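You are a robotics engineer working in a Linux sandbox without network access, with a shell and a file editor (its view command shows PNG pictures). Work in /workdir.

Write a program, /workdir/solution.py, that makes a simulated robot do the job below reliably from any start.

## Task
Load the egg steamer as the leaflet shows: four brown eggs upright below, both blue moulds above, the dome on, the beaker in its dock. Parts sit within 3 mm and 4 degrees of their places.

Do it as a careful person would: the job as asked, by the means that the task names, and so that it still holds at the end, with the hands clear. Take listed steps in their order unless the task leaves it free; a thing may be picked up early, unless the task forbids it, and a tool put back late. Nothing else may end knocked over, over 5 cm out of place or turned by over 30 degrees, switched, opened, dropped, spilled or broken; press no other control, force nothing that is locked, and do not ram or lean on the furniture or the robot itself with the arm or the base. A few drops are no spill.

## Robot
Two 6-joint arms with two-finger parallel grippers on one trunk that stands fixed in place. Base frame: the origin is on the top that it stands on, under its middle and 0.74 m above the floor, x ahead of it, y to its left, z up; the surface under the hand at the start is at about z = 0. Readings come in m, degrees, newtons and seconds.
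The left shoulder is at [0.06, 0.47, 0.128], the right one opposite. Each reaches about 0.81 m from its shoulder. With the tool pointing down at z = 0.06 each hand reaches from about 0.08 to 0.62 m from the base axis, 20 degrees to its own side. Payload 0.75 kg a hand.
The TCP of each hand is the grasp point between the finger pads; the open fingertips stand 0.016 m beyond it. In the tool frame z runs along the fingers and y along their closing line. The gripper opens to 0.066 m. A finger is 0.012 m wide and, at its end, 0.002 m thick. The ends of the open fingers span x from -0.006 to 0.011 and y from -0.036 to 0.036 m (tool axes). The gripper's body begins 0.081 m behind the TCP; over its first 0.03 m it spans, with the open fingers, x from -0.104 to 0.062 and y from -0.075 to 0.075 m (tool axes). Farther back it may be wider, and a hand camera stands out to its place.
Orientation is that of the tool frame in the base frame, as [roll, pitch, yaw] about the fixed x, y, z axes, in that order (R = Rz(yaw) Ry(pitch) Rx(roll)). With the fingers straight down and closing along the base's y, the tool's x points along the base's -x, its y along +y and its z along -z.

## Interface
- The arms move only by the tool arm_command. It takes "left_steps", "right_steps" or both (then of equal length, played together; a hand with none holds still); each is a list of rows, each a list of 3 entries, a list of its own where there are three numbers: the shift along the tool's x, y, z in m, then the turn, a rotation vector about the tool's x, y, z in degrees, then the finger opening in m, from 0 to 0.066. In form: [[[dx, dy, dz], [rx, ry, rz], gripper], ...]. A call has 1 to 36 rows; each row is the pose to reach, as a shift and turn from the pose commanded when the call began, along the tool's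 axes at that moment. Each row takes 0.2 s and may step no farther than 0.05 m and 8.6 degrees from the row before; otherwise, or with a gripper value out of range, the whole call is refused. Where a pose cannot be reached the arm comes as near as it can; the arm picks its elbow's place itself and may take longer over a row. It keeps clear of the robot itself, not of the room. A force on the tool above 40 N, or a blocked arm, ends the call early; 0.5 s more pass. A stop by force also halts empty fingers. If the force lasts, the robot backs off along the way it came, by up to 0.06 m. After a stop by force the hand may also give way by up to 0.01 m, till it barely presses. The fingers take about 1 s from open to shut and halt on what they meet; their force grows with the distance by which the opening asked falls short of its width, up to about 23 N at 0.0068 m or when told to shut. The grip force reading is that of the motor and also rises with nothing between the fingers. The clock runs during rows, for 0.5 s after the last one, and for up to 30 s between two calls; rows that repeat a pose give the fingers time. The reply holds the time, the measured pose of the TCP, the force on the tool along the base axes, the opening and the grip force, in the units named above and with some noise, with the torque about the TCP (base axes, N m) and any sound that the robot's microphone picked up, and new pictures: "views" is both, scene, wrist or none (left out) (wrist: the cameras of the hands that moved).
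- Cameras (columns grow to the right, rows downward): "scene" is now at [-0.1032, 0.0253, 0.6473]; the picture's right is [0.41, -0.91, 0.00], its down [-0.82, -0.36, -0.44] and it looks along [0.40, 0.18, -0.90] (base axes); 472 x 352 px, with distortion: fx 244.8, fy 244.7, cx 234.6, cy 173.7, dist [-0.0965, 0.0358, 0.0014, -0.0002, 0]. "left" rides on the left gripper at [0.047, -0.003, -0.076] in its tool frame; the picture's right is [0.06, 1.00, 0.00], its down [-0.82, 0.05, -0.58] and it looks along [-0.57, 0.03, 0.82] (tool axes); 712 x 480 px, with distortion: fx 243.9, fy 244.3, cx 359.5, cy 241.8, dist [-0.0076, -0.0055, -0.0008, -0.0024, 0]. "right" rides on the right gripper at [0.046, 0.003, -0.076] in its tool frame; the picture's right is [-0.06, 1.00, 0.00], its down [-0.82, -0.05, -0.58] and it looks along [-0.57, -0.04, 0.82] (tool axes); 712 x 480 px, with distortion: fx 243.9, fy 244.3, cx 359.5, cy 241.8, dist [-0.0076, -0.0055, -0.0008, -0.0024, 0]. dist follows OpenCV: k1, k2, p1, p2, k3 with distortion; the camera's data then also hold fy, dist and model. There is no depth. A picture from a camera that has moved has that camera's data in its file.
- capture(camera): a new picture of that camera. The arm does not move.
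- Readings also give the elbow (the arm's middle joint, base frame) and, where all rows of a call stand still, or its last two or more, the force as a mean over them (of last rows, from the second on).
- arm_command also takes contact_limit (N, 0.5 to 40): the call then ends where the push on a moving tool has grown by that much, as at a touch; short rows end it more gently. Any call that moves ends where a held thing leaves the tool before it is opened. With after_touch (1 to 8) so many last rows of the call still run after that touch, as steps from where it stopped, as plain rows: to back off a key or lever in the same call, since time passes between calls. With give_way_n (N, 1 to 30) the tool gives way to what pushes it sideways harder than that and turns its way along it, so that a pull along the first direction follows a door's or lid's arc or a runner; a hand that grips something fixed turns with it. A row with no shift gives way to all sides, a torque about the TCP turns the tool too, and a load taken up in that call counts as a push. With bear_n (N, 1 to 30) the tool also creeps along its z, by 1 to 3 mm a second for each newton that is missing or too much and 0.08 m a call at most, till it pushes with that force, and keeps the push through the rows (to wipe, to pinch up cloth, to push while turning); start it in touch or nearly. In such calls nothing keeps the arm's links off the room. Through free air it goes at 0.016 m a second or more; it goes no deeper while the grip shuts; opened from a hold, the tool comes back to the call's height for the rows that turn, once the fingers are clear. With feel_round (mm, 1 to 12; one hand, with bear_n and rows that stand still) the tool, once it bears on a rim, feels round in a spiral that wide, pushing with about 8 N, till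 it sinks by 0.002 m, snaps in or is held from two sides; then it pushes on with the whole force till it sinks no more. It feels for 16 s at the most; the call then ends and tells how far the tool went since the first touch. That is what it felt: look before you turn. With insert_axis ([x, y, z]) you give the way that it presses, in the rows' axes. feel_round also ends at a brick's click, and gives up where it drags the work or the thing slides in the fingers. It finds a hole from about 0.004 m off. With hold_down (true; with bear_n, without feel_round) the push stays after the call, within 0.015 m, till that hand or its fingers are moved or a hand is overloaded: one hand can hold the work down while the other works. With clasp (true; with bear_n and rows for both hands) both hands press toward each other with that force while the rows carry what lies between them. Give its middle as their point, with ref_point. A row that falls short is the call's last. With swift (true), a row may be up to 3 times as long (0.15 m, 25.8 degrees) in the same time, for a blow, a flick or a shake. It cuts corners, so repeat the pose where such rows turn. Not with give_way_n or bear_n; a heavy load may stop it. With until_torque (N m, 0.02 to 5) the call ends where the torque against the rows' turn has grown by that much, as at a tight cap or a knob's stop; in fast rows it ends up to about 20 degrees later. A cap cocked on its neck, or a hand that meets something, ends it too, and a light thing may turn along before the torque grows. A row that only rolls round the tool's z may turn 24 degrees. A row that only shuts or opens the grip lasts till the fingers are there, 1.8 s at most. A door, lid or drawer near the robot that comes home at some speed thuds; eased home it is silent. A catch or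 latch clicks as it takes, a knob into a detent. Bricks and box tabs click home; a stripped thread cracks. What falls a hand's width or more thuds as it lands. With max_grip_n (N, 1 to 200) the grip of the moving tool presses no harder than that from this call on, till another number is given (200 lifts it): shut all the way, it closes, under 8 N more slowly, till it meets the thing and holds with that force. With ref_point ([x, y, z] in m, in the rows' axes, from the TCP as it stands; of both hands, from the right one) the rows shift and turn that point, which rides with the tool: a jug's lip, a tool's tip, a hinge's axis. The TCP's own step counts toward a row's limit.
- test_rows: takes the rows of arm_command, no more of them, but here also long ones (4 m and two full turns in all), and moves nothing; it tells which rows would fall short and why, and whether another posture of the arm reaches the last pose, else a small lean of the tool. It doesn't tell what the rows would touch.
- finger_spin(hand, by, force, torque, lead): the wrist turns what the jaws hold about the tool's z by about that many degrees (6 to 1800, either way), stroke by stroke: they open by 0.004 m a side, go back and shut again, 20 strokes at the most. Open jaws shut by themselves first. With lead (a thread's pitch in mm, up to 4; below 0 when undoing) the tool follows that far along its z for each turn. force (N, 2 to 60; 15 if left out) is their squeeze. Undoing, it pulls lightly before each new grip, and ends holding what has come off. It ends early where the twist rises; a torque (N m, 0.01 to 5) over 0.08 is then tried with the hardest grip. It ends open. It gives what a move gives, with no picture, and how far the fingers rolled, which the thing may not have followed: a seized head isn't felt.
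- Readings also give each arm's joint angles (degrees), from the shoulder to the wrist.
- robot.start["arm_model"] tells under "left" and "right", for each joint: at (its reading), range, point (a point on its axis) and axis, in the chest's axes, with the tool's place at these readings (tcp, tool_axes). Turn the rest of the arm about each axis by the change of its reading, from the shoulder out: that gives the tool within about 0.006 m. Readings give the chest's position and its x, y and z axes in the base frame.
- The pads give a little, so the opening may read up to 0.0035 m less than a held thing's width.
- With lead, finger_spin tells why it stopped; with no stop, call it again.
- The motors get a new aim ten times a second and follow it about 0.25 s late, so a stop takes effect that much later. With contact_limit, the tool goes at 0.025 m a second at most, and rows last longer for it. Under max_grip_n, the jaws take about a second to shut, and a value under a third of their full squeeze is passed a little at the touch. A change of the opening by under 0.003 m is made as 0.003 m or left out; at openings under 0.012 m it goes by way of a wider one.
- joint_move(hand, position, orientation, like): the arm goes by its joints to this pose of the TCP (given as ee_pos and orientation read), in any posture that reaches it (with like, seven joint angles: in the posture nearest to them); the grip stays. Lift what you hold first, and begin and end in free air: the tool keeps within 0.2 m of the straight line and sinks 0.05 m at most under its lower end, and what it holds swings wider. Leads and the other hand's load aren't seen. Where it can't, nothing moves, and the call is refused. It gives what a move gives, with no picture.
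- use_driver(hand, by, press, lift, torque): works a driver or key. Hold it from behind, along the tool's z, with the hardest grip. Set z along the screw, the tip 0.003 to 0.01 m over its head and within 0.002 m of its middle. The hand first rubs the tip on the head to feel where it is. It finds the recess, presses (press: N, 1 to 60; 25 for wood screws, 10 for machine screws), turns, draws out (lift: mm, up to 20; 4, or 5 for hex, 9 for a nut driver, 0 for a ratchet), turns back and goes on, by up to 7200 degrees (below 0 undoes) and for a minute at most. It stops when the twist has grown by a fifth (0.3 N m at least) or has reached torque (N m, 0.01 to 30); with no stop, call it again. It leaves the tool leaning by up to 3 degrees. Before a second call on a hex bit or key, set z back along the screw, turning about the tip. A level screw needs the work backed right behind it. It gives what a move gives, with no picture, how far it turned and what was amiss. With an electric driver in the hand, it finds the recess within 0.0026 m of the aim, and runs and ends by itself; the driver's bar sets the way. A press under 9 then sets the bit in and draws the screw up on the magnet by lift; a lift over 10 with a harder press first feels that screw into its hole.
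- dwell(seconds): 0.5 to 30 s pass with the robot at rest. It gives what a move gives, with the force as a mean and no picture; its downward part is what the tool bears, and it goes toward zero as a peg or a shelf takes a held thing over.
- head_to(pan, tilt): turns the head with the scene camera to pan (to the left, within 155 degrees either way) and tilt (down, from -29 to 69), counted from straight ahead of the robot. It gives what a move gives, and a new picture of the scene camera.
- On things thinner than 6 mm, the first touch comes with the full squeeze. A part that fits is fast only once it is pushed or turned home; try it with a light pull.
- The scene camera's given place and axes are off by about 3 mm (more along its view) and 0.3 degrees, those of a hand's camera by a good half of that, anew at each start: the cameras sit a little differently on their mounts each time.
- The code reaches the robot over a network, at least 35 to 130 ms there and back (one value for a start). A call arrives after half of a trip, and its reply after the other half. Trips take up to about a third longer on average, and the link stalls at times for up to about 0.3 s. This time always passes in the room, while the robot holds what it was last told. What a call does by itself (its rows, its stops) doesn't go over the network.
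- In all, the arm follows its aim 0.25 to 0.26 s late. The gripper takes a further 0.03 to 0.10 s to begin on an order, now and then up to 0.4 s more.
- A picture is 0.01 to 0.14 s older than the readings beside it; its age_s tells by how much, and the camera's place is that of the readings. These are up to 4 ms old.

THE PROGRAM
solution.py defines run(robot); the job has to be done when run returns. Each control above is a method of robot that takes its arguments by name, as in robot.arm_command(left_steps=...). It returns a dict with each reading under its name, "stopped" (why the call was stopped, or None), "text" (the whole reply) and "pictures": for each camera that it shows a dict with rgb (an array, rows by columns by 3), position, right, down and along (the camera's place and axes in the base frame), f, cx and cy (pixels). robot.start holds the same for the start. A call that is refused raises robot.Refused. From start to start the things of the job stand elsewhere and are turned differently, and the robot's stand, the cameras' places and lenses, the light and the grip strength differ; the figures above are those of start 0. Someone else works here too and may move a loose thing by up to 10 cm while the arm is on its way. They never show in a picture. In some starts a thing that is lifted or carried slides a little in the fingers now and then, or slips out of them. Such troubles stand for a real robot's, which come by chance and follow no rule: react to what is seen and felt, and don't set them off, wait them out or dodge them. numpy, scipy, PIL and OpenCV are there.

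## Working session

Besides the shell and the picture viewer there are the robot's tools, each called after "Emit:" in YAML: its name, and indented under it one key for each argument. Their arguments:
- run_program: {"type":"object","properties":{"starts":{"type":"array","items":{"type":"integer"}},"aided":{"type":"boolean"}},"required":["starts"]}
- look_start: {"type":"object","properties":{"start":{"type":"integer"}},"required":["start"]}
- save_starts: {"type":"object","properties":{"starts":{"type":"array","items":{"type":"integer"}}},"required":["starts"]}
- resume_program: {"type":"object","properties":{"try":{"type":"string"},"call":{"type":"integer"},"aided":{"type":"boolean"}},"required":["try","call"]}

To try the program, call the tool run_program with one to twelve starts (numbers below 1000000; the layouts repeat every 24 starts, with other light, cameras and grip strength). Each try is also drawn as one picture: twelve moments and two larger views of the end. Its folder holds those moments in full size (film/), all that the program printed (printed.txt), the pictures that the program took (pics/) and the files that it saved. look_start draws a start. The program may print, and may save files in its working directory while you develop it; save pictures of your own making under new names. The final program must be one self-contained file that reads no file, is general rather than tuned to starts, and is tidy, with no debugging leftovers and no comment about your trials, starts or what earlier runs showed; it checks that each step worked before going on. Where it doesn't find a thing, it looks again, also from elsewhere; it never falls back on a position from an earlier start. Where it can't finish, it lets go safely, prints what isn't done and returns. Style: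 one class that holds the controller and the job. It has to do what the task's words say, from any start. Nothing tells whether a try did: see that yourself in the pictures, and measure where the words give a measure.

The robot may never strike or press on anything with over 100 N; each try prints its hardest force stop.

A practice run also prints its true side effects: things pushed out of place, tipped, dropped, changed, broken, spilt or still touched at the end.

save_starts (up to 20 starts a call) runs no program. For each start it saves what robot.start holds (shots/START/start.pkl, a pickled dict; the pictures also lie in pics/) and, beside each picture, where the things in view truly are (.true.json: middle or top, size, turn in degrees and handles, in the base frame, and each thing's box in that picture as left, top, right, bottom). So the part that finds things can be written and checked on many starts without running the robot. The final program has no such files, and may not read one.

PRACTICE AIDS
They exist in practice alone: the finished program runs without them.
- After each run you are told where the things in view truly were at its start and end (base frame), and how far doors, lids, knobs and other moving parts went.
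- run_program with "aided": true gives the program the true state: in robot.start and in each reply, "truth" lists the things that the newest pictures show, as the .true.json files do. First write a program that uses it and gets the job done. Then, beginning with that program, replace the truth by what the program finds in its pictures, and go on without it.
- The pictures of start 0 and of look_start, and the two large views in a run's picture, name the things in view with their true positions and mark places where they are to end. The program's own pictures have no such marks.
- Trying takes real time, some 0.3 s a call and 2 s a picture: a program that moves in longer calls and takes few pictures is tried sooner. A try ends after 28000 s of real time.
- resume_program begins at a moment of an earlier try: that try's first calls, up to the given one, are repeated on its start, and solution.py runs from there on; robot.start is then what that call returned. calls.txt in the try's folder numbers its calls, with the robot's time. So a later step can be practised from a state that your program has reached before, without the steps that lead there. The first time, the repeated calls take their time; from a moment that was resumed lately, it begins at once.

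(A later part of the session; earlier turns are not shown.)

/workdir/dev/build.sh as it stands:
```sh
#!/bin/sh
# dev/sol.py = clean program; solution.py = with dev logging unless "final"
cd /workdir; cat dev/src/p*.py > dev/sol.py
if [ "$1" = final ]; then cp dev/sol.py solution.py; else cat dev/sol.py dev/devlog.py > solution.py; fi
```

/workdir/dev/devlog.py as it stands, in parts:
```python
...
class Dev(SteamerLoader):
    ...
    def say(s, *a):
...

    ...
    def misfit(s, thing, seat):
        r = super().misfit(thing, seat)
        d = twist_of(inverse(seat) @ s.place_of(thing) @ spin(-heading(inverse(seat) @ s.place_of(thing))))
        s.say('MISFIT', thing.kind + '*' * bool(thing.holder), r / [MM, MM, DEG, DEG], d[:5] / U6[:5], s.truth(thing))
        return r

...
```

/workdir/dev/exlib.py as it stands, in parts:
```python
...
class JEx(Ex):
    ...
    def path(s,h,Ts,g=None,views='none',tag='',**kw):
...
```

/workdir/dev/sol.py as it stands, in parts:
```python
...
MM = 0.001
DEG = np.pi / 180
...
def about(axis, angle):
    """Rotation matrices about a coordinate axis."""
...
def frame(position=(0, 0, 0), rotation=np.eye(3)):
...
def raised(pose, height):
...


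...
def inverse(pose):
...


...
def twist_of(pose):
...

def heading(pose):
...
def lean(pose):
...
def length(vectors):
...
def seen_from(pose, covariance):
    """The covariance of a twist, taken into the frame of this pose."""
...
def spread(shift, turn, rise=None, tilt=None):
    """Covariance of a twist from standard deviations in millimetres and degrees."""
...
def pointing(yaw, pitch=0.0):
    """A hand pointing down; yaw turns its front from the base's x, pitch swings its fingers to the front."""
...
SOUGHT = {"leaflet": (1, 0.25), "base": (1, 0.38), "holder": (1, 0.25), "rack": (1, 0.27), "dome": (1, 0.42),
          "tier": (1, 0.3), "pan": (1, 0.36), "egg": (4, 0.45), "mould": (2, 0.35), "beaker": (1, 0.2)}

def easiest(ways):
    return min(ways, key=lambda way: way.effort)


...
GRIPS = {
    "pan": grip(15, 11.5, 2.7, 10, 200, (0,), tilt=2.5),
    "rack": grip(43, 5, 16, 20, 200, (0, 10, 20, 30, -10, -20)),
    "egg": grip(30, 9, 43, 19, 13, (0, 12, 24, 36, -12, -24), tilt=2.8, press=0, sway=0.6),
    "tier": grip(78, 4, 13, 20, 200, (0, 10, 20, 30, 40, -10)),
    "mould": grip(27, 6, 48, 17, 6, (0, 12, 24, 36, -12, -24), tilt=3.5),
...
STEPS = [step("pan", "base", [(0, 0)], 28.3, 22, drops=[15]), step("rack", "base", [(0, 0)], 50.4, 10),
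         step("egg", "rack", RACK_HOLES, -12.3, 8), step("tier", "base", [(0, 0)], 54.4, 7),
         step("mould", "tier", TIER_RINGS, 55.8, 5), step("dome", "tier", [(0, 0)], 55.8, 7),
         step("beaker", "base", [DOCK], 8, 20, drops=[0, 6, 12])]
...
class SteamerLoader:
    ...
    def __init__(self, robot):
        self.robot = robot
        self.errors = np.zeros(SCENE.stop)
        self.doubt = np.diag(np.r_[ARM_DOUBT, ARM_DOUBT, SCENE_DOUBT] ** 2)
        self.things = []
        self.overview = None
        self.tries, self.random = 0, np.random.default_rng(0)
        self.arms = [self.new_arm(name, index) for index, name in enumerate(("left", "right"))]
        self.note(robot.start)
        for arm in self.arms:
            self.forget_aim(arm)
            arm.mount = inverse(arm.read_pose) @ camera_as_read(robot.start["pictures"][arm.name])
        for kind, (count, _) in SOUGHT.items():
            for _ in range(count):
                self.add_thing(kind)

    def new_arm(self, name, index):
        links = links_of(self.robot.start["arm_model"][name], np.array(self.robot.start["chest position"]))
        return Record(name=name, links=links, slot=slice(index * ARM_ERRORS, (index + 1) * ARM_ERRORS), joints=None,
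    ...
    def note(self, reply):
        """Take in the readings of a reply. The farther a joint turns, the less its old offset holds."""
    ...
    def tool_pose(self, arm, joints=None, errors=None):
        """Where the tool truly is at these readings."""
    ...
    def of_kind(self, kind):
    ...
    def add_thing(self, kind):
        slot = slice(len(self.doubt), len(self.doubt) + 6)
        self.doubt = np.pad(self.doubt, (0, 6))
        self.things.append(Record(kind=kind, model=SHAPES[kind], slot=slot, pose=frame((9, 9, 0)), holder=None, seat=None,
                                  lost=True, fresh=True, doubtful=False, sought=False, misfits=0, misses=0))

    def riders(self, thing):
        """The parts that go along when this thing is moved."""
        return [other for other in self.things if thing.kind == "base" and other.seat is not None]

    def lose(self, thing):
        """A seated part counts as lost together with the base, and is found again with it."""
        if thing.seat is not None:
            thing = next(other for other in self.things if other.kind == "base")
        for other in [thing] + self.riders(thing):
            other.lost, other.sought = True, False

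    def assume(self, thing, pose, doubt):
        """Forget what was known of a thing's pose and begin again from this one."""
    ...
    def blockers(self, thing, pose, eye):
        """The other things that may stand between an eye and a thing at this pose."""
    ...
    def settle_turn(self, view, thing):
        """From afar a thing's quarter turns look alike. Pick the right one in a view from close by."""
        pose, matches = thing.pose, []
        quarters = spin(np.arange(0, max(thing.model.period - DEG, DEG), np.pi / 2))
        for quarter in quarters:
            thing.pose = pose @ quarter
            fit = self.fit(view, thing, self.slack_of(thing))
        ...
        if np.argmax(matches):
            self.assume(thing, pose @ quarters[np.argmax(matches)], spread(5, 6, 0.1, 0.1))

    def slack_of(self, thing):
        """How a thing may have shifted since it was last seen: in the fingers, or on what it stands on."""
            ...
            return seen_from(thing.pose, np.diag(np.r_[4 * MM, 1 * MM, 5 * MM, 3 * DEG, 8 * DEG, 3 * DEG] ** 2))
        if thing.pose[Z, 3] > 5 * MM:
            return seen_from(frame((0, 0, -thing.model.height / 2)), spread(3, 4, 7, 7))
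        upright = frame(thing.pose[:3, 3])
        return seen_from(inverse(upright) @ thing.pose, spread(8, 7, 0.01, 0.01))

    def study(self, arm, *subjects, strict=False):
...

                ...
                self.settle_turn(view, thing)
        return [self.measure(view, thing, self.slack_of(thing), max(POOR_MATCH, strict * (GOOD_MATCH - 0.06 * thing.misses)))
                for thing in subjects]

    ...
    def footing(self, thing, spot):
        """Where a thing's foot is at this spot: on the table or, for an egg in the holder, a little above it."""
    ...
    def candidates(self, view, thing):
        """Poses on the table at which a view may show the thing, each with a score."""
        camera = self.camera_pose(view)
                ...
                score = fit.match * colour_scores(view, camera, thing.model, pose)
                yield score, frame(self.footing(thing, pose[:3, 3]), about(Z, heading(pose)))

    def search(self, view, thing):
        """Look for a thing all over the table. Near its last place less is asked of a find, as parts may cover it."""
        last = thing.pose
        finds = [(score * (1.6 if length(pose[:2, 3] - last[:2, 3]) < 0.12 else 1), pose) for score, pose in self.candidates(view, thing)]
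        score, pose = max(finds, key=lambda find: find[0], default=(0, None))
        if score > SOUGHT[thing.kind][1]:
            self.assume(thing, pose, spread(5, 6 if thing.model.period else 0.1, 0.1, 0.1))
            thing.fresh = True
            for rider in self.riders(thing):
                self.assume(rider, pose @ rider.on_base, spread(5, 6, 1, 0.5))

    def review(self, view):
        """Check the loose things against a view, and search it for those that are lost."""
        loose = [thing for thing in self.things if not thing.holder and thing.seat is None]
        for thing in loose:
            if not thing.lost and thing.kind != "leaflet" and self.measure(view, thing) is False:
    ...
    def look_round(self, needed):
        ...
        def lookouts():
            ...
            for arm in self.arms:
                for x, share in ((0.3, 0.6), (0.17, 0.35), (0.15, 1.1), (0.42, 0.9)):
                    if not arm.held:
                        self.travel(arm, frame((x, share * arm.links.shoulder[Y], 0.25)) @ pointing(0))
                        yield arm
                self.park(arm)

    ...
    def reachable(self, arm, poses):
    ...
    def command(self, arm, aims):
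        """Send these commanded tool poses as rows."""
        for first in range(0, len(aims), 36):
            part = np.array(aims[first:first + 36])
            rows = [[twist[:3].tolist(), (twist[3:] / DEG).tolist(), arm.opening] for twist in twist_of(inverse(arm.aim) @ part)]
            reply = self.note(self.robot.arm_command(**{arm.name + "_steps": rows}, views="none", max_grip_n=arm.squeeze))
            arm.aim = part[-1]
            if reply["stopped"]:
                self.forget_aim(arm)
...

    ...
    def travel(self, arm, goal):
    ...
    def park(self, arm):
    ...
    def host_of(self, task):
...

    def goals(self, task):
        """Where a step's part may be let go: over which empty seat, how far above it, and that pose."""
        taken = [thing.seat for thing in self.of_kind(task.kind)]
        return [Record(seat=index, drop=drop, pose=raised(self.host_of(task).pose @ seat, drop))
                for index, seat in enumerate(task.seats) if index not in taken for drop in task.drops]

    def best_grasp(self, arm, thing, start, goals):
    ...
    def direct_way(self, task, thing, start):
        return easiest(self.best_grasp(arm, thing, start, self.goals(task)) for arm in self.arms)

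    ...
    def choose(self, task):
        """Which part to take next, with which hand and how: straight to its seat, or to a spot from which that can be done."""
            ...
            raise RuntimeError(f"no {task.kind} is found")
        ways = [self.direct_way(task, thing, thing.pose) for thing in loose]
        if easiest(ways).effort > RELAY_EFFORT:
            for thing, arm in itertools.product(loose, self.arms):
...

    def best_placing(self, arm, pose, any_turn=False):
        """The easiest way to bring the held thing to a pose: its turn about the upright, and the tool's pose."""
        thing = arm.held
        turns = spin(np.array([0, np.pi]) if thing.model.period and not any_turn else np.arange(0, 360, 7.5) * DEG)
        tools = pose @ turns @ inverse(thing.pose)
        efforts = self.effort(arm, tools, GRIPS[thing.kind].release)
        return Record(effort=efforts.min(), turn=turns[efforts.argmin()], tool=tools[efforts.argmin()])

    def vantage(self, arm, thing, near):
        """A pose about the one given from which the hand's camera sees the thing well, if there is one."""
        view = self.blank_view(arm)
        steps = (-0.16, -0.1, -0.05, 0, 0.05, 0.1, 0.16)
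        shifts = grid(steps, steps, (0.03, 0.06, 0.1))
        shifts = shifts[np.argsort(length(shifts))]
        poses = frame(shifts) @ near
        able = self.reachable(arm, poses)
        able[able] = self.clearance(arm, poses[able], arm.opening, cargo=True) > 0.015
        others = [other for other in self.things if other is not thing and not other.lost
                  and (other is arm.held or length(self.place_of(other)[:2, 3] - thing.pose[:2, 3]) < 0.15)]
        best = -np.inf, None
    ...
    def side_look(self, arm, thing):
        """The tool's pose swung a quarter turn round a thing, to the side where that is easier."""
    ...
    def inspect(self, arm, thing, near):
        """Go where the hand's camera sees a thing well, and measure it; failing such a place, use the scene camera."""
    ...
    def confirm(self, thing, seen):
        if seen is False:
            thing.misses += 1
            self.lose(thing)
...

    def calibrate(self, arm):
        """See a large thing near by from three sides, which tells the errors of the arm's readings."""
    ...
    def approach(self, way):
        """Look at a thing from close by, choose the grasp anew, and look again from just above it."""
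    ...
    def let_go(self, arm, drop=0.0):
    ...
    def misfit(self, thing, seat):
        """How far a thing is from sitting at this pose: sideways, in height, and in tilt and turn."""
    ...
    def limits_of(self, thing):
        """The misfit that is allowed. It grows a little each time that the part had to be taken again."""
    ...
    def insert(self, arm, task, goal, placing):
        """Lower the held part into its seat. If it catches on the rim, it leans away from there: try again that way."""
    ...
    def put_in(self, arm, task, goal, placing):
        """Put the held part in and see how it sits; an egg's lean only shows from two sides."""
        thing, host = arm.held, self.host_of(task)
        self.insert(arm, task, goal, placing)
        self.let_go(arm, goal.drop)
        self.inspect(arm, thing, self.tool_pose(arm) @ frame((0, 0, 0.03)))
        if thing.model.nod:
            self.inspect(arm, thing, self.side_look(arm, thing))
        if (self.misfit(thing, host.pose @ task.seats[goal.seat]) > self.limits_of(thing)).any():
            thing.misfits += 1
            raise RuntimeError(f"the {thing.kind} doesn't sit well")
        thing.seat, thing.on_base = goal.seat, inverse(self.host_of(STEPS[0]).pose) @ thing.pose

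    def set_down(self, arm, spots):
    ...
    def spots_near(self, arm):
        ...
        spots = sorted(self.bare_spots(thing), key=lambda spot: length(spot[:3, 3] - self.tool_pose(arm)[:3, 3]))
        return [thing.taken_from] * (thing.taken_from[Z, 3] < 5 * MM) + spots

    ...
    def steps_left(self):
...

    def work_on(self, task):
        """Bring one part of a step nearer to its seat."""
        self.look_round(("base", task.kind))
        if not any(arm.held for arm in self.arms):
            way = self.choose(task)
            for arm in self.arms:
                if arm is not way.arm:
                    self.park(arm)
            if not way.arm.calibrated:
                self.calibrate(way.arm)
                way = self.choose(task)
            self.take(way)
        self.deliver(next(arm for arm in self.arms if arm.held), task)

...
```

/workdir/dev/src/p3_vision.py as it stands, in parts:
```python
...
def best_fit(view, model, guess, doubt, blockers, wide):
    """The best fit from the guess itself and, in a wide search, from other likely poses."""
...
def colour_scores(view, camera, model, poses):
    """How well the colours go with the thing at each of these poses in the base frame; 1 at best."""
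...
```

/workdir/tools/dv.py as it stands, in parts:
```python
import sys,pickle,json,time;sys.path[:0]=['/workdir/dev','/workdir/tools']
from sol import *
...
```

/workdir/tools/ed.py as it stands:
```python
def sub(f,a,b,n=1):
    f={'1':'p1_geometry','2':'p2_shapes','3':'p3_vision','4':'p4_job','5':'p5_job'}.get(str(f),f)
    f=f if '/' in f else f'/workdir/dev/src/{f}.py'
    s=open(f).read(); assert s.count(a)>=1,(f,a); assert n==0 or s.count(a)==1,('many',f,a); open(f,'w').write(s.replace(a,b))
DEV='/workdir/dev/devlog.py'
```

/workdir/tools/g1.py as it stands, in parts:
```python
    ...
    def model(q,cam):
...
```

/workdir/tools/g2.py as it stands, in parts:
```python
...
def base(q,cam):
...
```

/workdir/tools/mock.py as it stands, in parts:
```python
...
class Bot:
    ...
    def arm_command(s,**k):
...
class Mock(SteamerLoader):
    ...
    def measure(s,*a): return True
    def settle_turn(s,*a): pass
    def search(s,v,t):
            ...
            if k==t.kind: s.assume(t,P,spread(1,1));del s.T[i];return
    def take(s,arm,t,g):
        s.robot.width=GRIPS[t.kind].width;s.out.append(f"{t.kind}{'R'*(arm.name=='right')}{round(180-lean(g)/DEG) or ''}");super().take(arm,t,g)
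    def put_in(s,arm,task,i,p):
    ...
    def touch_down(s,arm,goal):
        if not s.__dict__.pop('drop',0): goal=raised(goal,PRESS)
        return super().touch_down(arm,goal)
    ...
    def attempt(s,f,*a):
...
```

```bash
cd /workdir && cat > /tmp/e2.py <<'EOF'
import sys;sys.path.insert(0,'/workdir/tools')
from ed import *
sub(4,'''                self.add_thing(kind)

''','''                self.add_thing(kind)
        self.base = next(thing for thing in self.things if thing.kind == "base")

''')
sub(4,'if thing.kind == "base" and other.seat is not None]','if thing is self.base and other.seat is not None]')
sub(4,'''        if thing.seat is not None:
            thing = next(other for other in self.things if other.kind == "base")
''','''        thing = thing if thing.seat is None else self.base
''')
sub(5,'inverse(self.host_of(STEPS[0]).pose)','inverse(self.base.pose)')
sub(4,'misfits=0, misses=0))','misfits=0, misses=[]))')
sub(4,'0.06 * thing.misses','0.06 * len(thing.misses)')
sub(5,'thing.misses += 1','thing.misses.append(thing.pose[:3, 3])')
sub(4,'''        """Poses on the table at which a view may show the thing, each with a score."""''','''        """Poses on the table or in its seat at which a view may show the thing, each with a score."""''')
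sub(4,'''                yield score, frame(self.footing(thing, pose[:3, 3]), about(Z, heading(pose)))
''','''                yield score, frame(self.footing(thing, pose[:3, 3]), about(Z, heading(pose)))
        for task in self.steps_left()[:1]:
            for pose in self.free_seats(task, thing).values() if task.kind == thing.kind and not self.base.lost else ():
                doubt = seen_from(frame((0, 0, -thing.model.height / 2)), spread(3, 3, 3, 4))
                fit = best_fit(view, thing.model, inverse(camera) @ pose, doubt, self.blockers(thing, pose, camera[:3, 3]), True)
                if fit and fit.count >= 20:
                    yield fit.match * colour_scores(view, camera, thing.model, camera @ fit.pose), camera @ fit.pose
''')
sub(4,'''        """Look for a thing all over the table. Near its last place less is asked of a find, as parts may cover it."""
        last = thing.pose
        finds = [(score * (1.6 if length(pose[:2, 3] - last[:2, 3]) < 0.12 else 1), pose) for score, pose in self.candidates(view, thing)]
        score, pose = max(finds, key=lambda find: find[0], default=(0, None))
        if score > SOUGHT[thing.kind][1]:
            self.assume(thing, pose, spread(5, 6 if thing.model.period else 0.1, 0.1, 0.1))
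            thing.fresh = True
''','''        """Look for a thing all over the table.

        Less is asked of a find near its last place, as parts may cover it, and more where a close look has missed it.
        """
        def credit(spot):
            return ((1.4 if length((spot - thing.pose[:3, 3])[:2]) < 0.12 else 1)
                    * 0.75 ** sum(length(spot - missed) < 0.01 for missed in thing.misses))

        finds = [(score * credit(pose[:3, 3]), pose) for score, pose in self.candidates(view, thing)]
        score, pose = max(finds, key=lambda find: find[0], default=(0, None))
        if score > SOUGHT[thing.kind][1]:
            thing.pose, thing.fresh = pose, True
            self.assume(thing, pose, self.slack_of(thing) / 2)
''')
sub(4,'''            self.assume(thing, pose @ quarters[np.argmax(matches)], spread(5, 6, 0.1, 0.1))''','''            self.assume(thing, pose @ quarters[np.argmax(matches)], self.slack_of(thing) / 2)''')
sub(4,'''        if thing.pose[Z, 3] > 5 * MM:
            return seen_from(frame((0, 0, -thing.model.height / 2)), spread(3, 4, 7, 7))
        upright = frame(thing.pose[:3, 3])
        return seen_from(inverse(upright) @ thing.pose, spread(8, 7, 0.01, 0.01))''','''        if not on_table(thing.pose):
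            return seen_from(frame((0, 0, -thing.model.height / 2)), spread(3, 4, 7, 7))
        upright = frame(thing.pose[:3, 3])
        return seen_from(inverse(upright) @ thing.pose, spread(8, 8, 0.1, 0.1))''')
sub(4,'''def easiest(ways):''','''def on_table(pose):
    return pose[Z, 3] < 4 * MM


def easiest(ways):''')
sub(5,'(thing.taken_from[Z, 3] < 5 * MM)','on_table(thing.taken_from)')
sub(4,'''                for x, share in ((0.3, 0.6), (0.17, 0.35), (0.15, 1.1), (0.42, 0.9)):
                    if not arm.held:
                        self.travel(arm, frame((x, share * arm.links.shoulder[Y], 0.25)) @ pointing(0))
                        yield arm
''','''                spots = [(x, share * arm.links.shoulder[Y]) for x, share in ((0.3, 0.6), (0.17, 0.35), (0.15, 1.1), (0.42, 0.9))]
                for spot in [self.base.pose[:2, 3] + (0.02, 0)] * (not self.base.lost) + spots:
                    pose = frame((*spot, 0.24)) @ pointing(0)
                    if not arm.held and self.reachable(arm, pose) and self.attempt(self.travel, arm, pose):
                        yield arm
''')
sub(5,'''    def goals(self, task):
        """Where a step's part may be let go: over which empty seat, how far above it, and that pose."""
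        taken = [thing.seat for thing in self.of_kind(task.kind)]
        return [Record(seat=index, drop=drop, pose=raised(self.host_of(task).pose @ seat, drop))
                for index, seat in enumerate(task.seats) if index not in taken for drop in task.drops]
''','''    def free_seats(self, task, thing):
        """The poses of a step's seats that no other part is in, by their numbers."""
        others = [other.pose[:3, 3] for other in self.of_kind(task.kind) if other is not thing and not other.holder]
        return {index: pose for index, pose in enumerate(self.host_of(task).pose @ task.seats)
                if all(length(pose[:3, 3] - other) > 0.03 for other in others)}

    def goals(self, task, thing):
        """Where a part may be let go: over which seat, how far above it, and that pose."""
        return [Record(seat=index, drop=drop, pose=raised(pose, drop))
                for index, pose in self.free_seats(task, thing).items() for drop in task.drops]
''')
sub(5,'self.goals(task))','self.goals(task, thing))',0)
sub(5,'''        ways = [self.direct_way(task, thing, thing.pose) for thing in loose]
''','''        loose = [thing for thing in loose if not on_table(thing.pose)] or loose
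        ways = [self.direct_way(task, thing, thing.pose) for thing in loose]
''')
sub(5,'''        """Put the held part in and see how it sits; an egg's lean only shows from two sides."""
        thing, host = arm.held, self.host_of(task)
        self.insert(arm, task, goal, placing)
        self.let_go(arm, goal.drop)
        self.inspect(arm, thing, self.tool_pose(arm) @ frame((0, 0, 0.03)))
        if thing.model.nod:
            self.inspect(arm, thing, self.side_look(arm, thing))
        if (self.misfit(thing, host.pose @ task.seats[goal.seat]) > self.limits_of(thing)).any():
            thing.misfits += 1
            raise RuntimeError(f"the {thing.kind} doesn't sit well")
        thing.seat, thing.on_base = goal.seat, inverse(self.base.pose) @ thing.pose
''','''        thing = arm.held
        self.insert(arm, task, goal, placing)
        self.let_go(arm, goal.drop)
        if not self.sits_well(arm, task, thing, self.tool_pose(arm) @ frame((0, 0, 0.03))):
            thing.misfits += 1
            raise RuntimeError(f"the {thing.kind} doesn't sit well")

    def sits_well(self, arm, task, thing, near):
        """Look whether a part sits in one of its seats, and note that. An egg's lean only shows from two sides."""
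        self.inspect(arm, thing, near)
        if thing.model.nod:
            self.inspect(arm, thing, self.side_look(arm, thing))
        for index, pose in self.free_seats(task, thing).items():
            if (self.misfit(thing, pose) < self.limits_of(thing)).all():
                thing.seat, thing.on_base = index, inverse(self.base.pose) @ thing.pose
        return thing.seat is not None
''')
sub(5,'''        if not any(arm.held for arm in self.arms):
            way = self.choose(task)
            for arm in self.arms:
                if arm is not way.arm:
                    self.park(arm)
            if not way.arm.calibrated:
                self.calibrate(way.arm)
                way = self.choose(task)
''','''        for thing in self.of_kind(task.kind):
            if thing.fresh and not on_table(thing.pose):
                near = raised(frame(thing.pose[:3, 3]), thing.model.height) @ pointing(0)
                arm = min(self.arms, key=lambda arm: length(near[:3, 3] - arm.links.shoulder) + 0.1 * (not arm.calibrated))
                self.make_ready(arm)
                if self.sits_well(arm, task, thing, near):
                    return
        if not any(arm.held for arm in self.arms):
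            way = self.choose(task)
            self.make_ready(way.arm)
''')
sub(5,'''    def work_on(self, task):''','''    def make_ready(self, arm):
        for other in self.arms:
            if other is not arm:
                self.park(other)
        if not arm.calibrated:
            self.calibrate(arm)

    def work_on(self, task):''')
sub(DEV,'''        s.say('MISFIT', thing.kind''','''        if r[0] < 0.03: s.say('MISFIT', thing.kind''')
sub('/workdir/tools/mock.py','''    def take(s,arm,t,g):
        s.robot.width=GRIPS[t.kind].width;s.out.append(f"{t.kind}{'R'*(arm.name=='right')}{round(180-lean(g)/DEG) or ''}");super().take(arm,t,g)''','''    def approach(s,w):
        arm,t=w.arm,w.thing;g=super().approach(w)
        s.robot.width=GRIPS[t.kind].width;s.out.append(f"{t.kind}{'R'*(arm.name=='right')}{round(180-lean(g)/DEG) or ''}");return g''')
sub('/workdir/tools/mock.py','''    def settle_turn(s,*a): pass''','''    def settle_turn(s,v,t): t.fresh=False''')
sub('/workdir/tools/mock.py','''if not s.__dict__.pop('drop',0): goal=raised(goal,PRESS)''','''if not s.__dict__.pop('drop',0): goal=raised(goal,GRIPS[arm.held.kind].press)''')
EOF
python /tmp/e2.py && dev/build.sh && cd tools && time python mock.py
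```

```text
0  pan rack egg egg12 egg egg tier10 mould mould dome beaker30d0  top0.23 26s 
1  pan rack egg egg egg egg tier20 mould mould12 dome beaker30d0  top0.23 28s 
2  pan rack egg egg12 egg24 egg24 tier30 mould mould12 dome beakerR30d0  top0.23 25s 
3  pan rack egg egg egg12 egg36(1.5) tier30 mould mould dome beaker20d12(1.6)  top0.23 22s 
4  pan rack egg egg egg egg24 tier30 mould mould dome beakerR20d0  top0.24 24s 
5  pan rack egg egg egg egg tier30 mould mould12 dome beaker30d0  top0.23 25s 
6  pan rack egg egg egg egg12 tier40 mould mould12 dome beaker20d12  top0.24 24s 
7  pan rack egg egg egg egg tier20 mould mould12 dome beaker30d0  top0.23 26s 
8  pan rack egg egg egg egg tier20 mould mould12 dome beaker30d0  top0.23 25s 
9  pan rack egg egg12 egg egg12 tier20 mould mould12 dome beaker20d12  top0.23 26s 
10  pan rack egg egg egg egg tier20 mould mould dome beaker30d0  top0.23 24s 
11  pan rack egg egg egg egg12 tier20 mould mould12 dome beaker30d0  top0.23 24s 
12  pan rack egg egg egg egg24 tier30 mould mould dome beaker30d0(2.7)  top0.23 22s 
13  pan rack egg egg egg egg12 tier30 mould12 mould12 dome beakerR30d0  top0.23 22s 
14  pan rack egg egg egg egg tier10 mould12 mould12 dome beaker30d0  top0.23 25s 
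15  pan rack egg egg egg24 egg36(1.6) tier40 mould mould12 dome beakerR30d0  top0.23 24s 
16  pan rack egg egg12 egg12 egg24 tier30 mould mould12 dome beakerR20d0  top0.24 22s 356.1217860170779
17  pan rack egg egg egg egg tier30 mould mould dome beaker30d0  top0.23 26s 
18  pan rack egg egg egg egg tier10 mould mould12 dome beaker30d0  top0.24 25s 
19  pan rack egg egg egg24 egg24 tier40 mould mould12 dome beakerR20d0  top0.23 21s 
20  pan rack egg egg egg egg tier20 mould mould dome beaker30d0  top0.23 27s 
21  pan rack egg egg egg egg24 tier30 mould12 mould12 dome beaker20d0  top0.24 24s 
22  pan rack egg egg12 egg24 egg12 tier30 mould mould dome beaker20d0(2.1)  top0.23 21s 
23  pan rack egg egg egg12 egg24 tier40 mould mould dome beakerR20d0  top0.24 20s 
real	4m50.722s
user	9m30.170s
sys	0m1.222s
```

```bash
cd /workdir && cat > /tmp/e3.py <<'EOF'
import sys;sys.path.insert(0,'/workdir/tools')
from ed import *
sub(4,'''        """Send these commanded tool poses as rows."""
        for first in range(0, len(aims), 36):
            part = np.array(aims[first:first + 36])
            rows = [[twist[:3].tolist(), (twist[3:] / DEG).tolist(), arm.opening] for twist in twist_of(inverse(arm.aim) @ part)]
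            reply = self.note(self.robot.arm_command(**{arm.name + "_steps": rows}, views="none", max_grip_n=arm.squeeze))
            arm.aim = part[-1]
''','''        """Send these commanded tool poses as rows, in calls that each turn the tool by less than half a turn."""
        while aims:
            twists = itertools.takewhile(lambda twist: length(twist[3:]) < 170 * DEG, twist_of(inverse(arm.aim) @ aims[:36]))
            rows = [[twist[:3].tolist(), (twist[3:] / DEG).tolist(), arm.opening] for twist in twists]
            reply = self.note(self.robot.arm_command(**{arm.name + "_steps": rows}, views="none", max_grip_n=arm.squeeze))
            arm.aim, aims = aims[len(rows) - 1], aims[len(rows):]
''')
EOF
python /tmp/e3.py && dev/build.sh && cd tools && python mock.py 16
```

```text
16  pan rack egg egg12 egg12 egg24 tier30 mould mould12 dome beakerR20d0  top0.24 23s 
```

Emit:
run_program:
  starts: [1,3,4,6,7,8]
  aided: true

```text
start 1: the program ran to its end; ended at 458 s after 292 calls; force stops 0; side effects: none; picture: runs/020_start1/film.png
truly, at the start (base frame, m): egg steamer base middle [0.383, 0.24, 0.031], turned -81.0 degrees; water pan middle [0.242, 0.437, 0.01], turned -90.0 degrees; egg rack middle [0.428, 0.455, 0.025], turned -89.0 degrees; brown egg middle [0.162, 0.128, 0.028], turned -5.0 degrees; brown egg middle [0.284, 0.037, 0.031], turned -96.0 degrees; brown egg middle [0.209, -0.024, 0.031], turned -96.0 degrees; brown egg middle [0.106, 0.195, 0.028], turned -160.0 degrees; upper tier middle [0.428, 0.01, 0.045], turned -87.0 degrees; blue egg bite mould middle [0.223, 0.304, 0.015], turned 164.0 degrees; blue egg bite mould middle [0.11, 0.315, 0.015], turned 89.0 degrees; steamer dome middle [0.241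, 0.602, 0.034], turned 6.0 degrees; water beaker middle [0.255, 0.171, 0.03], turned 167.0 degrees; waffle iron base middle [0.382, -0.49, 0.045], turned -90.0 degrees; leaflet middle [0.619, -0.46, 0.133], turned -90.0 degrees; upper waffle plate middle [0.44, -0.305, 0.023], turned -90.0 degrees; lower waffle plate middle [0.305, -0.305, 0.006], turned -90.0 degrees
truly, at the end (base frame, m): egg steamer base middle [0.36, 0.189, 0.031], turned -80.0 degrees; water pan middle [0.356, 0.211, 0.038], turned -79.0 degrees; egg rack middle [0.355, 0.212, 0.075], turned -79.0 degrees; brown egg middle [0.319, 0.24, 0.066], turned 33.0 degrees; brown egg middle [0.391, 0.185, 0.067], turned -94.0 degrees; brown egg middle [0.332, 0.173, 0.067], turned -46.0 degrees; upper tier middle [0.356, 0.211, 0.099], turned -80.0 degrees; blue egg bite mould middle [0.35, 0.245, 0.125], turned 165.0 degrees; blue egg bite mould middle [0.362, 0.176, 0.125], turned 123.0 degrees; steamer dome middle [0.356, 0.21, 0.144], turned -80.0 degrees; water beaker middle [0.374, 0.11, 0.038], turned -141.0 degrees; clamp knob middle [0.21, -0.4, 0.011], turned -90.0 degrees; waffle iron base middle [0.382, -0.49, 0.045], turned -90.0 degrees; pin cap middle [0.205, -0.34, 0.009], turned -90.0 degrees; lower waffle plate middle [0.305, -0.305, 0.006], turned -90.0 degrees; drip tray middle [0.267, -0.64, 0.01], turned -90.0 degrees
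Trouble: the base isn't where it was
Trouble: the egg doesn't sit well
The steamer is loaded.
cpu 73.43531079 calls 293 pictures 109

start 3: the program ran to its end; ended at 124 s after 85 calls; force stops 0; side effects: es rack is still touched; picture: runs/020_start3/film.png
truly, at the start (base frame, m): egg steamer base middle [0.39, 0.128, 0.031], turned -94.0 degrees; water pan middle [0.253, 0.328, 0.01], turned -91.0 degrees; egg rack middle [0.413, 0.327, 0.025], turned -97.0 degrees; brown egg middle [0.159, 0.103, 0.028], turned -129.0 degrees; brown egg middle [0.125, -0.093, 0.028], turned -163.0 degrees; brown egg middle [0.106, -0.008, 0.028], turned 42.0 degrees; brown egg middle [0.212, -0.177, 0.028], turned 129.0 degrees; upper tier middle [0.415, -0.08, 0.045], turned -87.0 degrees; blue egg bite mould middle [0.218, 0.209, 0.015], turned -5.0 degrees; blue egg bite mould middle [0.233, 0.111, 0.015], turned -96.0 degrees; steamer dome middle [0.426, 0.514, 0.034], turned -19.0 degrees; water beaker middle [0.132, 0.292, 0.03], turned 97.0 degrees; wooden egg holder middle [0.265, -0.055, 0.01], turned -90.0 degrees; waffle iron top middle [0.344, -0.24, 0.012], turned -90.0 degrees; leaflet middle [0.612, 0.106, 0.133], turned -90.0 degrees; lower waffle plate middle [0.305, -0.405, 0.006], turned -90.0 degrees
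truly, at the end (base frame, m): egg steamer base middle [0.39, 0.128, 0.031], turned -94.0 degrees; water pan middle [0.392, 0.151, 0.038], turned -94.0 degrees; egg rack middle [0.392, 0.15, 0.142], turned -94.0 degrees; brown egg middle [0.159, 0.103, 0.028], turned -129.0 degrees; brown egg middle [0.125, -0.093, 0.028], turned -163.0 degrees; brown egg middle [0.106, -0.008, 0.028], turned 42.0 degrees; brown egg middle [0.212, -0.177, 0.028], turned 129.0 degrees; upper tier middle [0.415, -0.08, 0.045], turned -87.0 degrees; blue egg bite mould middle [0.218, 0.209, 0.015], turned -5.0 degrees; blue egg bite mould middle [0.233, 0.111, 0.015], turned -96.0 degrees; steamer dome middle [0.426, 0.514, 0.034], turned -19.0 degrees; water beaker middle [0.132, 0.292, 0.03], turned 97.0 degrees; leaflet middle [0.612, 0.106, 0.133], turned -90.0 degrees; clamp knob middle [0.21, -0.5, 0.011], turned -90.0 degrees; pin cap middle [0.205, -0.44, 0.009], turned -90.0 degrees; lower waffle plate middle [0.305, -0.405, 0.006], turned -90.0 degrees
Trouble: the rack doesn't go in
Traceback (most recent call last):
  File "solution.py", line 1805, in run
    job.run()
    ~~~~~~~^^
  File "solution.py", line 1655, in run
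    if not self.attempt(self.work_on, self.steps_left()[0]):
           ~~~~~~~~~~~~^^^^^^^^^^^^^^^^^^^^^^^^^^^^^^^^^^^^
  File "solution.py", line 1761, in attempt
    return super().attempt(traced, *a)
           ~~~~~~~~~~~~~~~^^^^^^^^^^^^
  File "solution.py", line 1634, in attempt
    action(*arguments)
    ~~~~~~^^^^^^^^^^^^
  File "solution.py", line 1757, in traced
    action(*a)
    ~~~~~~^^^^
  File "solution.py", line 1618, in work_on
    self.deliver(next(arm for arm in self.arms if arm.held), task)
    ~~~~~~~~~~~~^^^^^^^^^^^^^^^^^^^^^^^^^^^^^^^^^^^^^^^^^^^^^^^^^^
  File "solution.py", line 1585, in deliver
    self.set_down(arm, self.spots_near(arm))
                       ~~~~~~~~~~~~~~~^^^^^
  File "solution.py", line 1577, in spots_near
    return [thing.taken_from] * on_table(thing.taken_from) + spots
           ~~~~~~~~~~~~~~~~~~~^~~~~~~~~~~~~~~~~~~~~~~~~~~~
TypeError: can't multiply sequence by non-int of type 'numpy.bool'

cpu 29.023087352999998 calls 86 pictures 30

start 4: the program ran to its end; ended at 81 s after 38 calls; force stops 0; side effects: none; picture: runs/020_start4/film.png
truly, at the start (base frame, m): egg steamer base middle [0.371, 0.125, 0.031], turned -89.0 degrees; water pan middle [0.11, 0.278, 0.01], turned 151.0 degrees; egg rack middle [0.418, 0.312, 0.025], turned -179.0 degrees; brown egg middle [0.116, 0.151, 0.028], turned -32.0 degrees; brown egg middle [0.122, 0.06, 0.028], turned -37.0 degrees; brown egg middle [0.25, 0.263, 0.028], turned 13.0 degrees; brown egg middle [0.309, -0.091, 0.031], turned -86.0 degrees; upper tier middle [0.43, -0.07, 0.045], turned -90.0 degrees; blue egg bite mould middle [0.247, 0.347, 0.015], turned 84.0 degrees; blue egg bite mould middle [0.198, 0.121, 0.015], turned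 -69.0 degrees; steamer dome middle [0.279, 0.513, 0.034], turned -99.0 degrees; water beaker middle [0.143, -0.103, 0.03], turned 2.0 degrees; wooden egg holder middle [0.273, -0.06, 0.01], turned -86.0 degrees; waffle iron top middle [0.344, -0.24, 0.012], turned -90.0 degrees; leaflet middle [0.606, 0.183, 0.133], turned -90.0 degrees; lower waffle plate middle [0.305, -0.405, 0.006], turned -90.0 degrees
truly, at the end (base frame, m): egg steamer base middle [0.371, 0.125, 0.031], turned -89.0 degrees; water pan middle [0.11, 0.278, 0.01], turned 151.0 degrees; egg rack middle [0.418, 0.312, 0.025], turned -179.0 degrees; brown egg middle [0.116, 0.151, 0.028], turned -32.0 degrees; brown egg middle [0.122, 0.06, 0.028], turned -37.0 degrees; brown egg middle [0.25, 0.263, 0.028], turned 13.0 degrees; brown egg middle [0.309, -0.091, 0.031], turned -86.0 degrees; upper tier middle [0.43, -0.07, 0.045], turned -90.0 degrees; blue egg bite mould middle [0.247, 0.347, 0.015], turned 84.0 degrees; blue egg bite mould middle [0.198, 0.121, 0.015], turned -69.0 degrees; steamer dome middle [0.279, 0.513, 0.034], turned -99.0 degrees; water beaker middle [0.143, -0.103, 0.03], turned 2.0 degrees; clamp knob middle [0.21, -0.5, 0.011], turned -90.0 degrees; pin cap middle [0.205, -0.44, 0.009], turned -90.0 degrees; lower waffle plate middle [0.305, -0.405, 0.006], turned -90.0 degrees; lamp cap middle [0.205, -0.38, 0.008], turned -90.0 degrees
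Trouble: the left arm was stopped: stopped in row 22 (left hand): the arm was blocked (upper arm on something outside); the commanded pose is now the measured one
Trouble: the left arm was stopped: stopped in row 3 (left hand): the arm was blocked (upper arm on something outside); the commanded pose is now the measured one
Trouble: the left arm was stopped: stopped in row 6 (left hand): the arm was blocked (upper arm on something outside); the commanded pose is now the measured one
Trouble: the left arm was stopped: stopped in row 4 (left hand): the arm was blocked (upper arm on something outside); the commanded pose is now the measured one
Trouble: the left arm was stopped: stopped in row 19 (left hand): the arm was blocked (upper arm on something outside); the commanded pose is now the measured one
Trouble: the left arm was stopped: stopped in row 3 (left hand): the arm was blocked (upper arm on something outside); the commanded pose is now the measured one
Trouble: the left arm was stopped: stopped in row 5 (left hand): the arm was blocked (upper arm on something outside); the commanded pose is now the measured one
Trouble: the left arm was stopped: stopped in row 4 (left hand): the arm was blocked (upper arm on something outside); the commanded pose is now the measured one
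Trouble: the left arm was stopped: stopped in row 20 (left hand): the arm was blocked (upper arm on something outside); the commanded pose is now the measured one
Trouble: the left arm was stopped: stopped in row 4 (left hand): the arm was blocked (upper arm on something outside); the commanded pose is now the measured one
Trouble: the left arm was stopped: stopped in row 3 (left hand): the arm was blocked (upper arm on something outside); the commanded pose is now the measured one
Trouble: the left arm was stopped: stopped in row 4 (left hand): the arm was blocked (upper arm on something outside); the commanded pose is now the measured one
Trouble: the left arm was stopped: stopped in row 4 (left hand): the arm was blocked (upper arm on something outside); the commanded pose is now the measured one
Not done: pan, rack, egg, tier, mould, dome, beaker.
cpu 26.973399843000003 calls 39 pictures 17

start 6: the program ran to its end; ended at 326 s after 121 calls; force stops 0; side effects: none; picture: runs/020_start6/film.png
truly, at the start (base frame, m): egg steamer base middle [0.355, 0.152, 0.031], turned -90.0 degrees; water pan middle [0.192, 0.33, 0.01], turned -84.0 degrees; egg rack middle [0.404, 0.348, 0.025], turned -87.0 degrees; brown egg middle [0.046, -0.098, 0.028], turned 109.0 degrees; brown egg middle [0.286, -0.007, 0.031], turned -94.0 degrees; brown egg middle [0.118, -0.018, 0.028], turned 14.0 degrees; brown egg middle [0.281, -0.075, 0.031], turned -94.0 degrees; upper tier middle [0.433, -0.086, 0.045], turned -92.0 degrees; blue egg bite mould middle [0.138, 0.182, 0.015], turned 46.0 degrees; blue egg bite mould middle [0.221, 0.152, 0.015], turned -162.0 degrees; steamer dome middle [0.35, 0.506, 0.034], turned 89.0 degrees; water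 beaker middle [0.238, 0.073, 0.03], turned 81.0 degrees; wooden egg holder middle [0.25, -0.038, 0.01], turned -94.0 degrees; waffle iron top middle [0.344, -0.24, 0.012], turned -90.0 degrees; leaflet middle [0.616, 0.145, 0.133], turned -91.0 degrees; lamp cap middle [0.205, -0.38, 0.008], turned -90.0 degrees
truly, at the end (base frame, m): egg steamer base middle [0.358, 0.21, 0.031], turned 56.0 degrees; water pan middle [0.354, 0.185, 0.063], turned -108.0 degrees; egg rack middle [0.434, 0.379, 0.025], turned -72.0 degrees; brown egg middle [0.046, -0.098, 0.028], turned 109.0 degrees; brown egg middle [0.286, -0.007, 0.031], turned -94.0 degrees; brown egg middle [0.118, -0.018, 0.028], turned 14.0 degrees; brown egg middle [0.281, -0.075, 0.031], turned -94.0 degrees; upper tier middle [0.433, -0.086, 0.045], turned -92.0 degrees; blue egg bite mould middle [0.138, 0.182, 0.015], turned 46.0 degrees; blue egg bite mould middle [0.178, 0.221, 0.015], turned -70.0 degrees; steamer dome middle [0.349, 0.507, 0.034], turned 89.0 degrees; water beaker middle [0.212, 0.073, 0.03], turned 131.0 degrees; clamp knob middle [0.21, -0.5, 0.011], turned -90.0 degrees; pin cap middle [0.205, -0.44, 0.009], turned -90.0 degrees; lamp cap middle [0.205, -0.38, 0.008], turned -90.0 degrees; lower waffle plate middle [0.305, -0.405, 0.006], turned -90.0 degrees
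Trouble: the left arm was stopped: stopped in row 4 (left hand): the arm was blocked (upper arm on something outside); the commanded pose is now the measured one
Trouble: the left arm was stopped: stopped in row 4 (left hand): the arm was blocked (upper arm on something outside); the commanded pose is now the measured one
Trouble: the left arm was stopped: stopped in row 4 (left hand): the arm was blocked (upper arm on something outside); the commanded pose is now the measured one
Trouble: the left arm was stopped: stopped in row 2 (left hand): the arm was blocked (upper arm on something outside); the commanded pose is now the measured one
Trouble: the pan isn't in the fingers as it was
Trouble: the left arm was stopped: stopped in row 8 (left hand): the arm was blocked (upper arm on something outside); the commanded pose is now the measured one
Trouble: no pan is found
Trouble: the pan isn't where it was
Trouble: the left arm was stopped: stopped in row 8 (left hand): the arm was blocked (upper arm on something outside); the commanded pose is now the measured one
Trouble: no pan is found
Trouble: the pan isn't where it was
Trouble: the pan has moved
Trouble: the pan has moved
Trouble: the pan isn't where it was
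Not done: pan, rack, egg, tier, mould, dome, beaker.
cpu 100.271805925 calls 122 pictures 53

start 7: the program ran to its end; ended at 522 s after 347 calls; force stops 0; side effects: es beaker is still touched; picture: runs/020_start7/film.png
truly, at the start (base frame, m): egg steamer base middle [0.335, 0.249, 0.031], turned -93.0 degrees; water pan middle [0.265, 0.435, 0.01], turned -90.0 degrees; egg rack middle [0.415, 0.448, 0.025], turned -89.0 degrees; brown egg middle [0.246, 0.062, 0.031], turned -85.0 degrees; brown egg middle [0.314, 0.069, 0.031], turned -85.0 degrees; brown egg middle [0.252, -0.006, 0.031], turned -85.0 degrees; brown egg middle [0.057, 0.111, 0.028], turned 175.0 degrees; upper tier middle [0.43, 0.03, 0.045], turned -90.0 degrees; blue egg bite mould middle [0.204, 0.319, 0.015], turned 125.0 degrees; blue egg bite mould middle [0.189, 0.167, 0.015], turned -2.0 degrees; steamer dome middle [0.31, 0.609, 0.034], turned -9.0 degrees; water beaker middle [0.129, 0.238, 0.03], turned -91.0 degrees; waffle iron base middle [0.382, -0.49, 0.045], turned -90.0 degrees; leaflet middle [0.619, -0.46, 0.133], turned -90.0 degrees; upper waffle plate middle [0.44, -0.305, 0.023], turned -90.0 degrees; lower waffle plate middle [0.305, -0.305, 0.006], turned -90.0 degrees
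truly, at the end (base frame, m): egg steamer base middle [0.404, 0.25, 0.031], turned -95.0 degrees; egg rack middle [0.405, 0.274, 0.075], turned -95.0 degrees; brown egg middle [0.372, 0.242, 0.066], turned -95.0 degrees; brown egg middle [0.432, 0.237, 0.066], turned -50.0 degrees; brown egg middle [0.378, 0.31, 0.066], turned -140.0 degrees; upper tier middle [0.406, 0.272, 0.099], turned -96.0 degrees; blue egg bite mould middle [0.403, 0.236, 0.125], turned 111.0 degrees; blue egg bite mould middle [0.41, 0.308, 0.125], turned -1.0 degrees; steamer dome middle [0.406, 0.271, 0.144], turned -96.0 degrees; water beaker middle [0.397, 0.172, 0.117], turned -112.0 degrees; wooden egg holder middle [0.282, 0.034, 0.01], turned -85.0 degrees; leaflet middle [0.607, 0.26, 0.133], turned -90.0 degrees; clamp knob middle [0.21, -0.4, 0.011], turned -90.0 degrees; waffle iron base middle [0.382, -0.49, 0.045], turned -90.0 degrees; pin cap middle [0.205, -0.34, 0.009], turned -90.0 degrees; drip tray middle [0.267, -0.64, 0.01], turned -90.0 degrees
Trouble: the base isn't where it was
Trouble: the egg doesn't sit well
Trouble: the beaker doesn't go in
Traceback (most recent call last):
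  File "solution.py", line 1805, in run
    job.run()
    ~~~~~~~^^
  File "solution.py", line 1655, in run
    if not self.attempt(self.work_on, self.steps_left()[0]):
           ~~~~~~~~~~~~^^^^^^^^^^^^^^^^^^^^^^^^^^^^^^^^^^^^
  File "solution.py", line 1761, in attempt
    return super().attempt(traced, *a)
           ~~~~~~~~~~~~~~~^^^^^^^^^^^^
  File "solution.py", line 1634, in attempt
    action(*arguments)
    ~~~~~~^^^^^^^^^^^^
  File "solution.py", line 1757, in traced
    action(*a)
    ~~~~~~^^^^
  File "solution.py", line 1618, in work_on
    self.deliver(next(arm for arm in self.arms if arm.held), task)
    ~~~~~~~~~~~~^^^^^^^^^^^^^^^^^^^^^^^^^^^^^^^^^^^^^^^^^^^^^^^^^^
  File "solution.py", line 1585, in deliver
    self.set_down(arm, self.spots_near(arm))
                       ~~~~~~~~~~~~~~~^^^^^
  File "solution.py", line 1577, in spots_near
    return [thing.taken_from] * on_table(thing.taken_from) + spots
           ~~~~~~~~~~~~~~~~~~~^~~~~~~~~~~~~~~~~~~~~~~~~~~~
TypeError: can't multiply sequence by non-int of type 'numpy.bool'

cpu 82.21513818400001 calls 348 pictures 126

start 8: the program ran to its end; ended at 788 s after 403 calls; force stops 0; side effects: none; picture: runs/020_start8/film.png
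truly, at the start (base frame, m): egg steamer base middle [0.349, 0.232, 0.031], turned -93.0 degrees; water pan middle [0.223, 0.439, 0.01], turned 93.0 degrees; egg rack middle [0.42, 0.44, 0.025], turned -90.0 degrees; brown egg middle [0.228, 0.19, 0.028], turned 94.0 degrees; brown egg middle [0.299, 0.079, 0.031], turned -90.0 degrees; brown egg middle [0.06, 0.123, 0.028], turned 8.0 degrees; brown egg middle [0.138, 0.064, 0.028], turned -22.0 degrees; upper tier middle [0.431, 0.029, 0.045], turned -89.0 degrees; blue egg bite mould middle [0.199, 0.267, 0.015], turned 5.0 degrees; blue egg bite mould middle [0.143, -0.03, 0.015], turned -171.0 degrees; steamer dome middle [0.357, 0.616, 0.034], turned 143.0 degrees; water beaker middle [0.123, 0.184, 0.03], turned -59.0 degrees; waffle iron base middle [0.382, -0.49, 0.045], turned -90.0 degrees; leaflet middle [0.619, -0.46, 0.133], turned -90.0 degrees; upper waffle plate middle [0.44, -0.305, 0.023], turned -90.0 degrees; lower waffle plate middle [0.305, -0.305, 0.006], turned -90.0 degrees
truly, at the end (base frame, m): egg steamer base middle [0.349, 0.232, 0.031], turned -93.0 degrees; water pan middle [0.35, 0.255, 0.038], turned -93.0 degrees; egg rack middle [0.351, 0.254, 0.075], turned -93.0 degrees; brown egg middle [0.191, 0.16, 0.022], turned 136.0 degrees; brown egg middle [0.379, 0.218, 0.066], turned -70.0 degrees; brown egg middle [0.323, 0.289, 0.067], turned 11.0 degrees; brown egg middle [0.253, 0.231, 0.022], turned 94.0 degrees; upper tier middle [0.431, 0.029, 0.045], turned -89.0 degrees; blue egg bite mould middle [0.199, 0.267, 0.015], turned 5.0 degrees; blue egg bite mould middle [0.143, -0.03, 0.015], turned -171.0 degrees; steamer dome middle [0.357, 0.616, 0.034], turned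 143.0 degrees; water beaker middle [0.05, 0.14, 0.03], turned -51.0 degrees; clamp knob middle [0.21, -0.4, 0.011], turned -90.0 degrees; waffle iron base middle [0.382, -0.49, 0.045], turned -90.0 degrees; pin cap middle [0.205, -0.34, 0.009], turned -90.0 degrees; drip tray middle [0.267, -0.64, 0.01], turned -90.0 degrees
Trouble: the egg doesn't sit well
Trouble: the left arm was stopped: stopped in row 8 (left hand): the held thing left the tool; the commanded pose is now the measured one
Trouble: the egg isn't where it was
Trouble: the egg isn't where it was
Trouble: the egg isn't where it was
Trouble: the egg isn't where it was
Trouble: the egg isn't where it was
Trouble: the egg isn't where it was
Trouble: the egg isn't where it was
Trouble: the egg has moved
Trouble: the egg isn't where it was
Trouble: the egg isn't where it was
Trouble: no egg is found
Trouble: no egg is found
Not done: egg, tier, mould, dome, beaker.
cpu 161.401541263 calls 404 pictures 176
```

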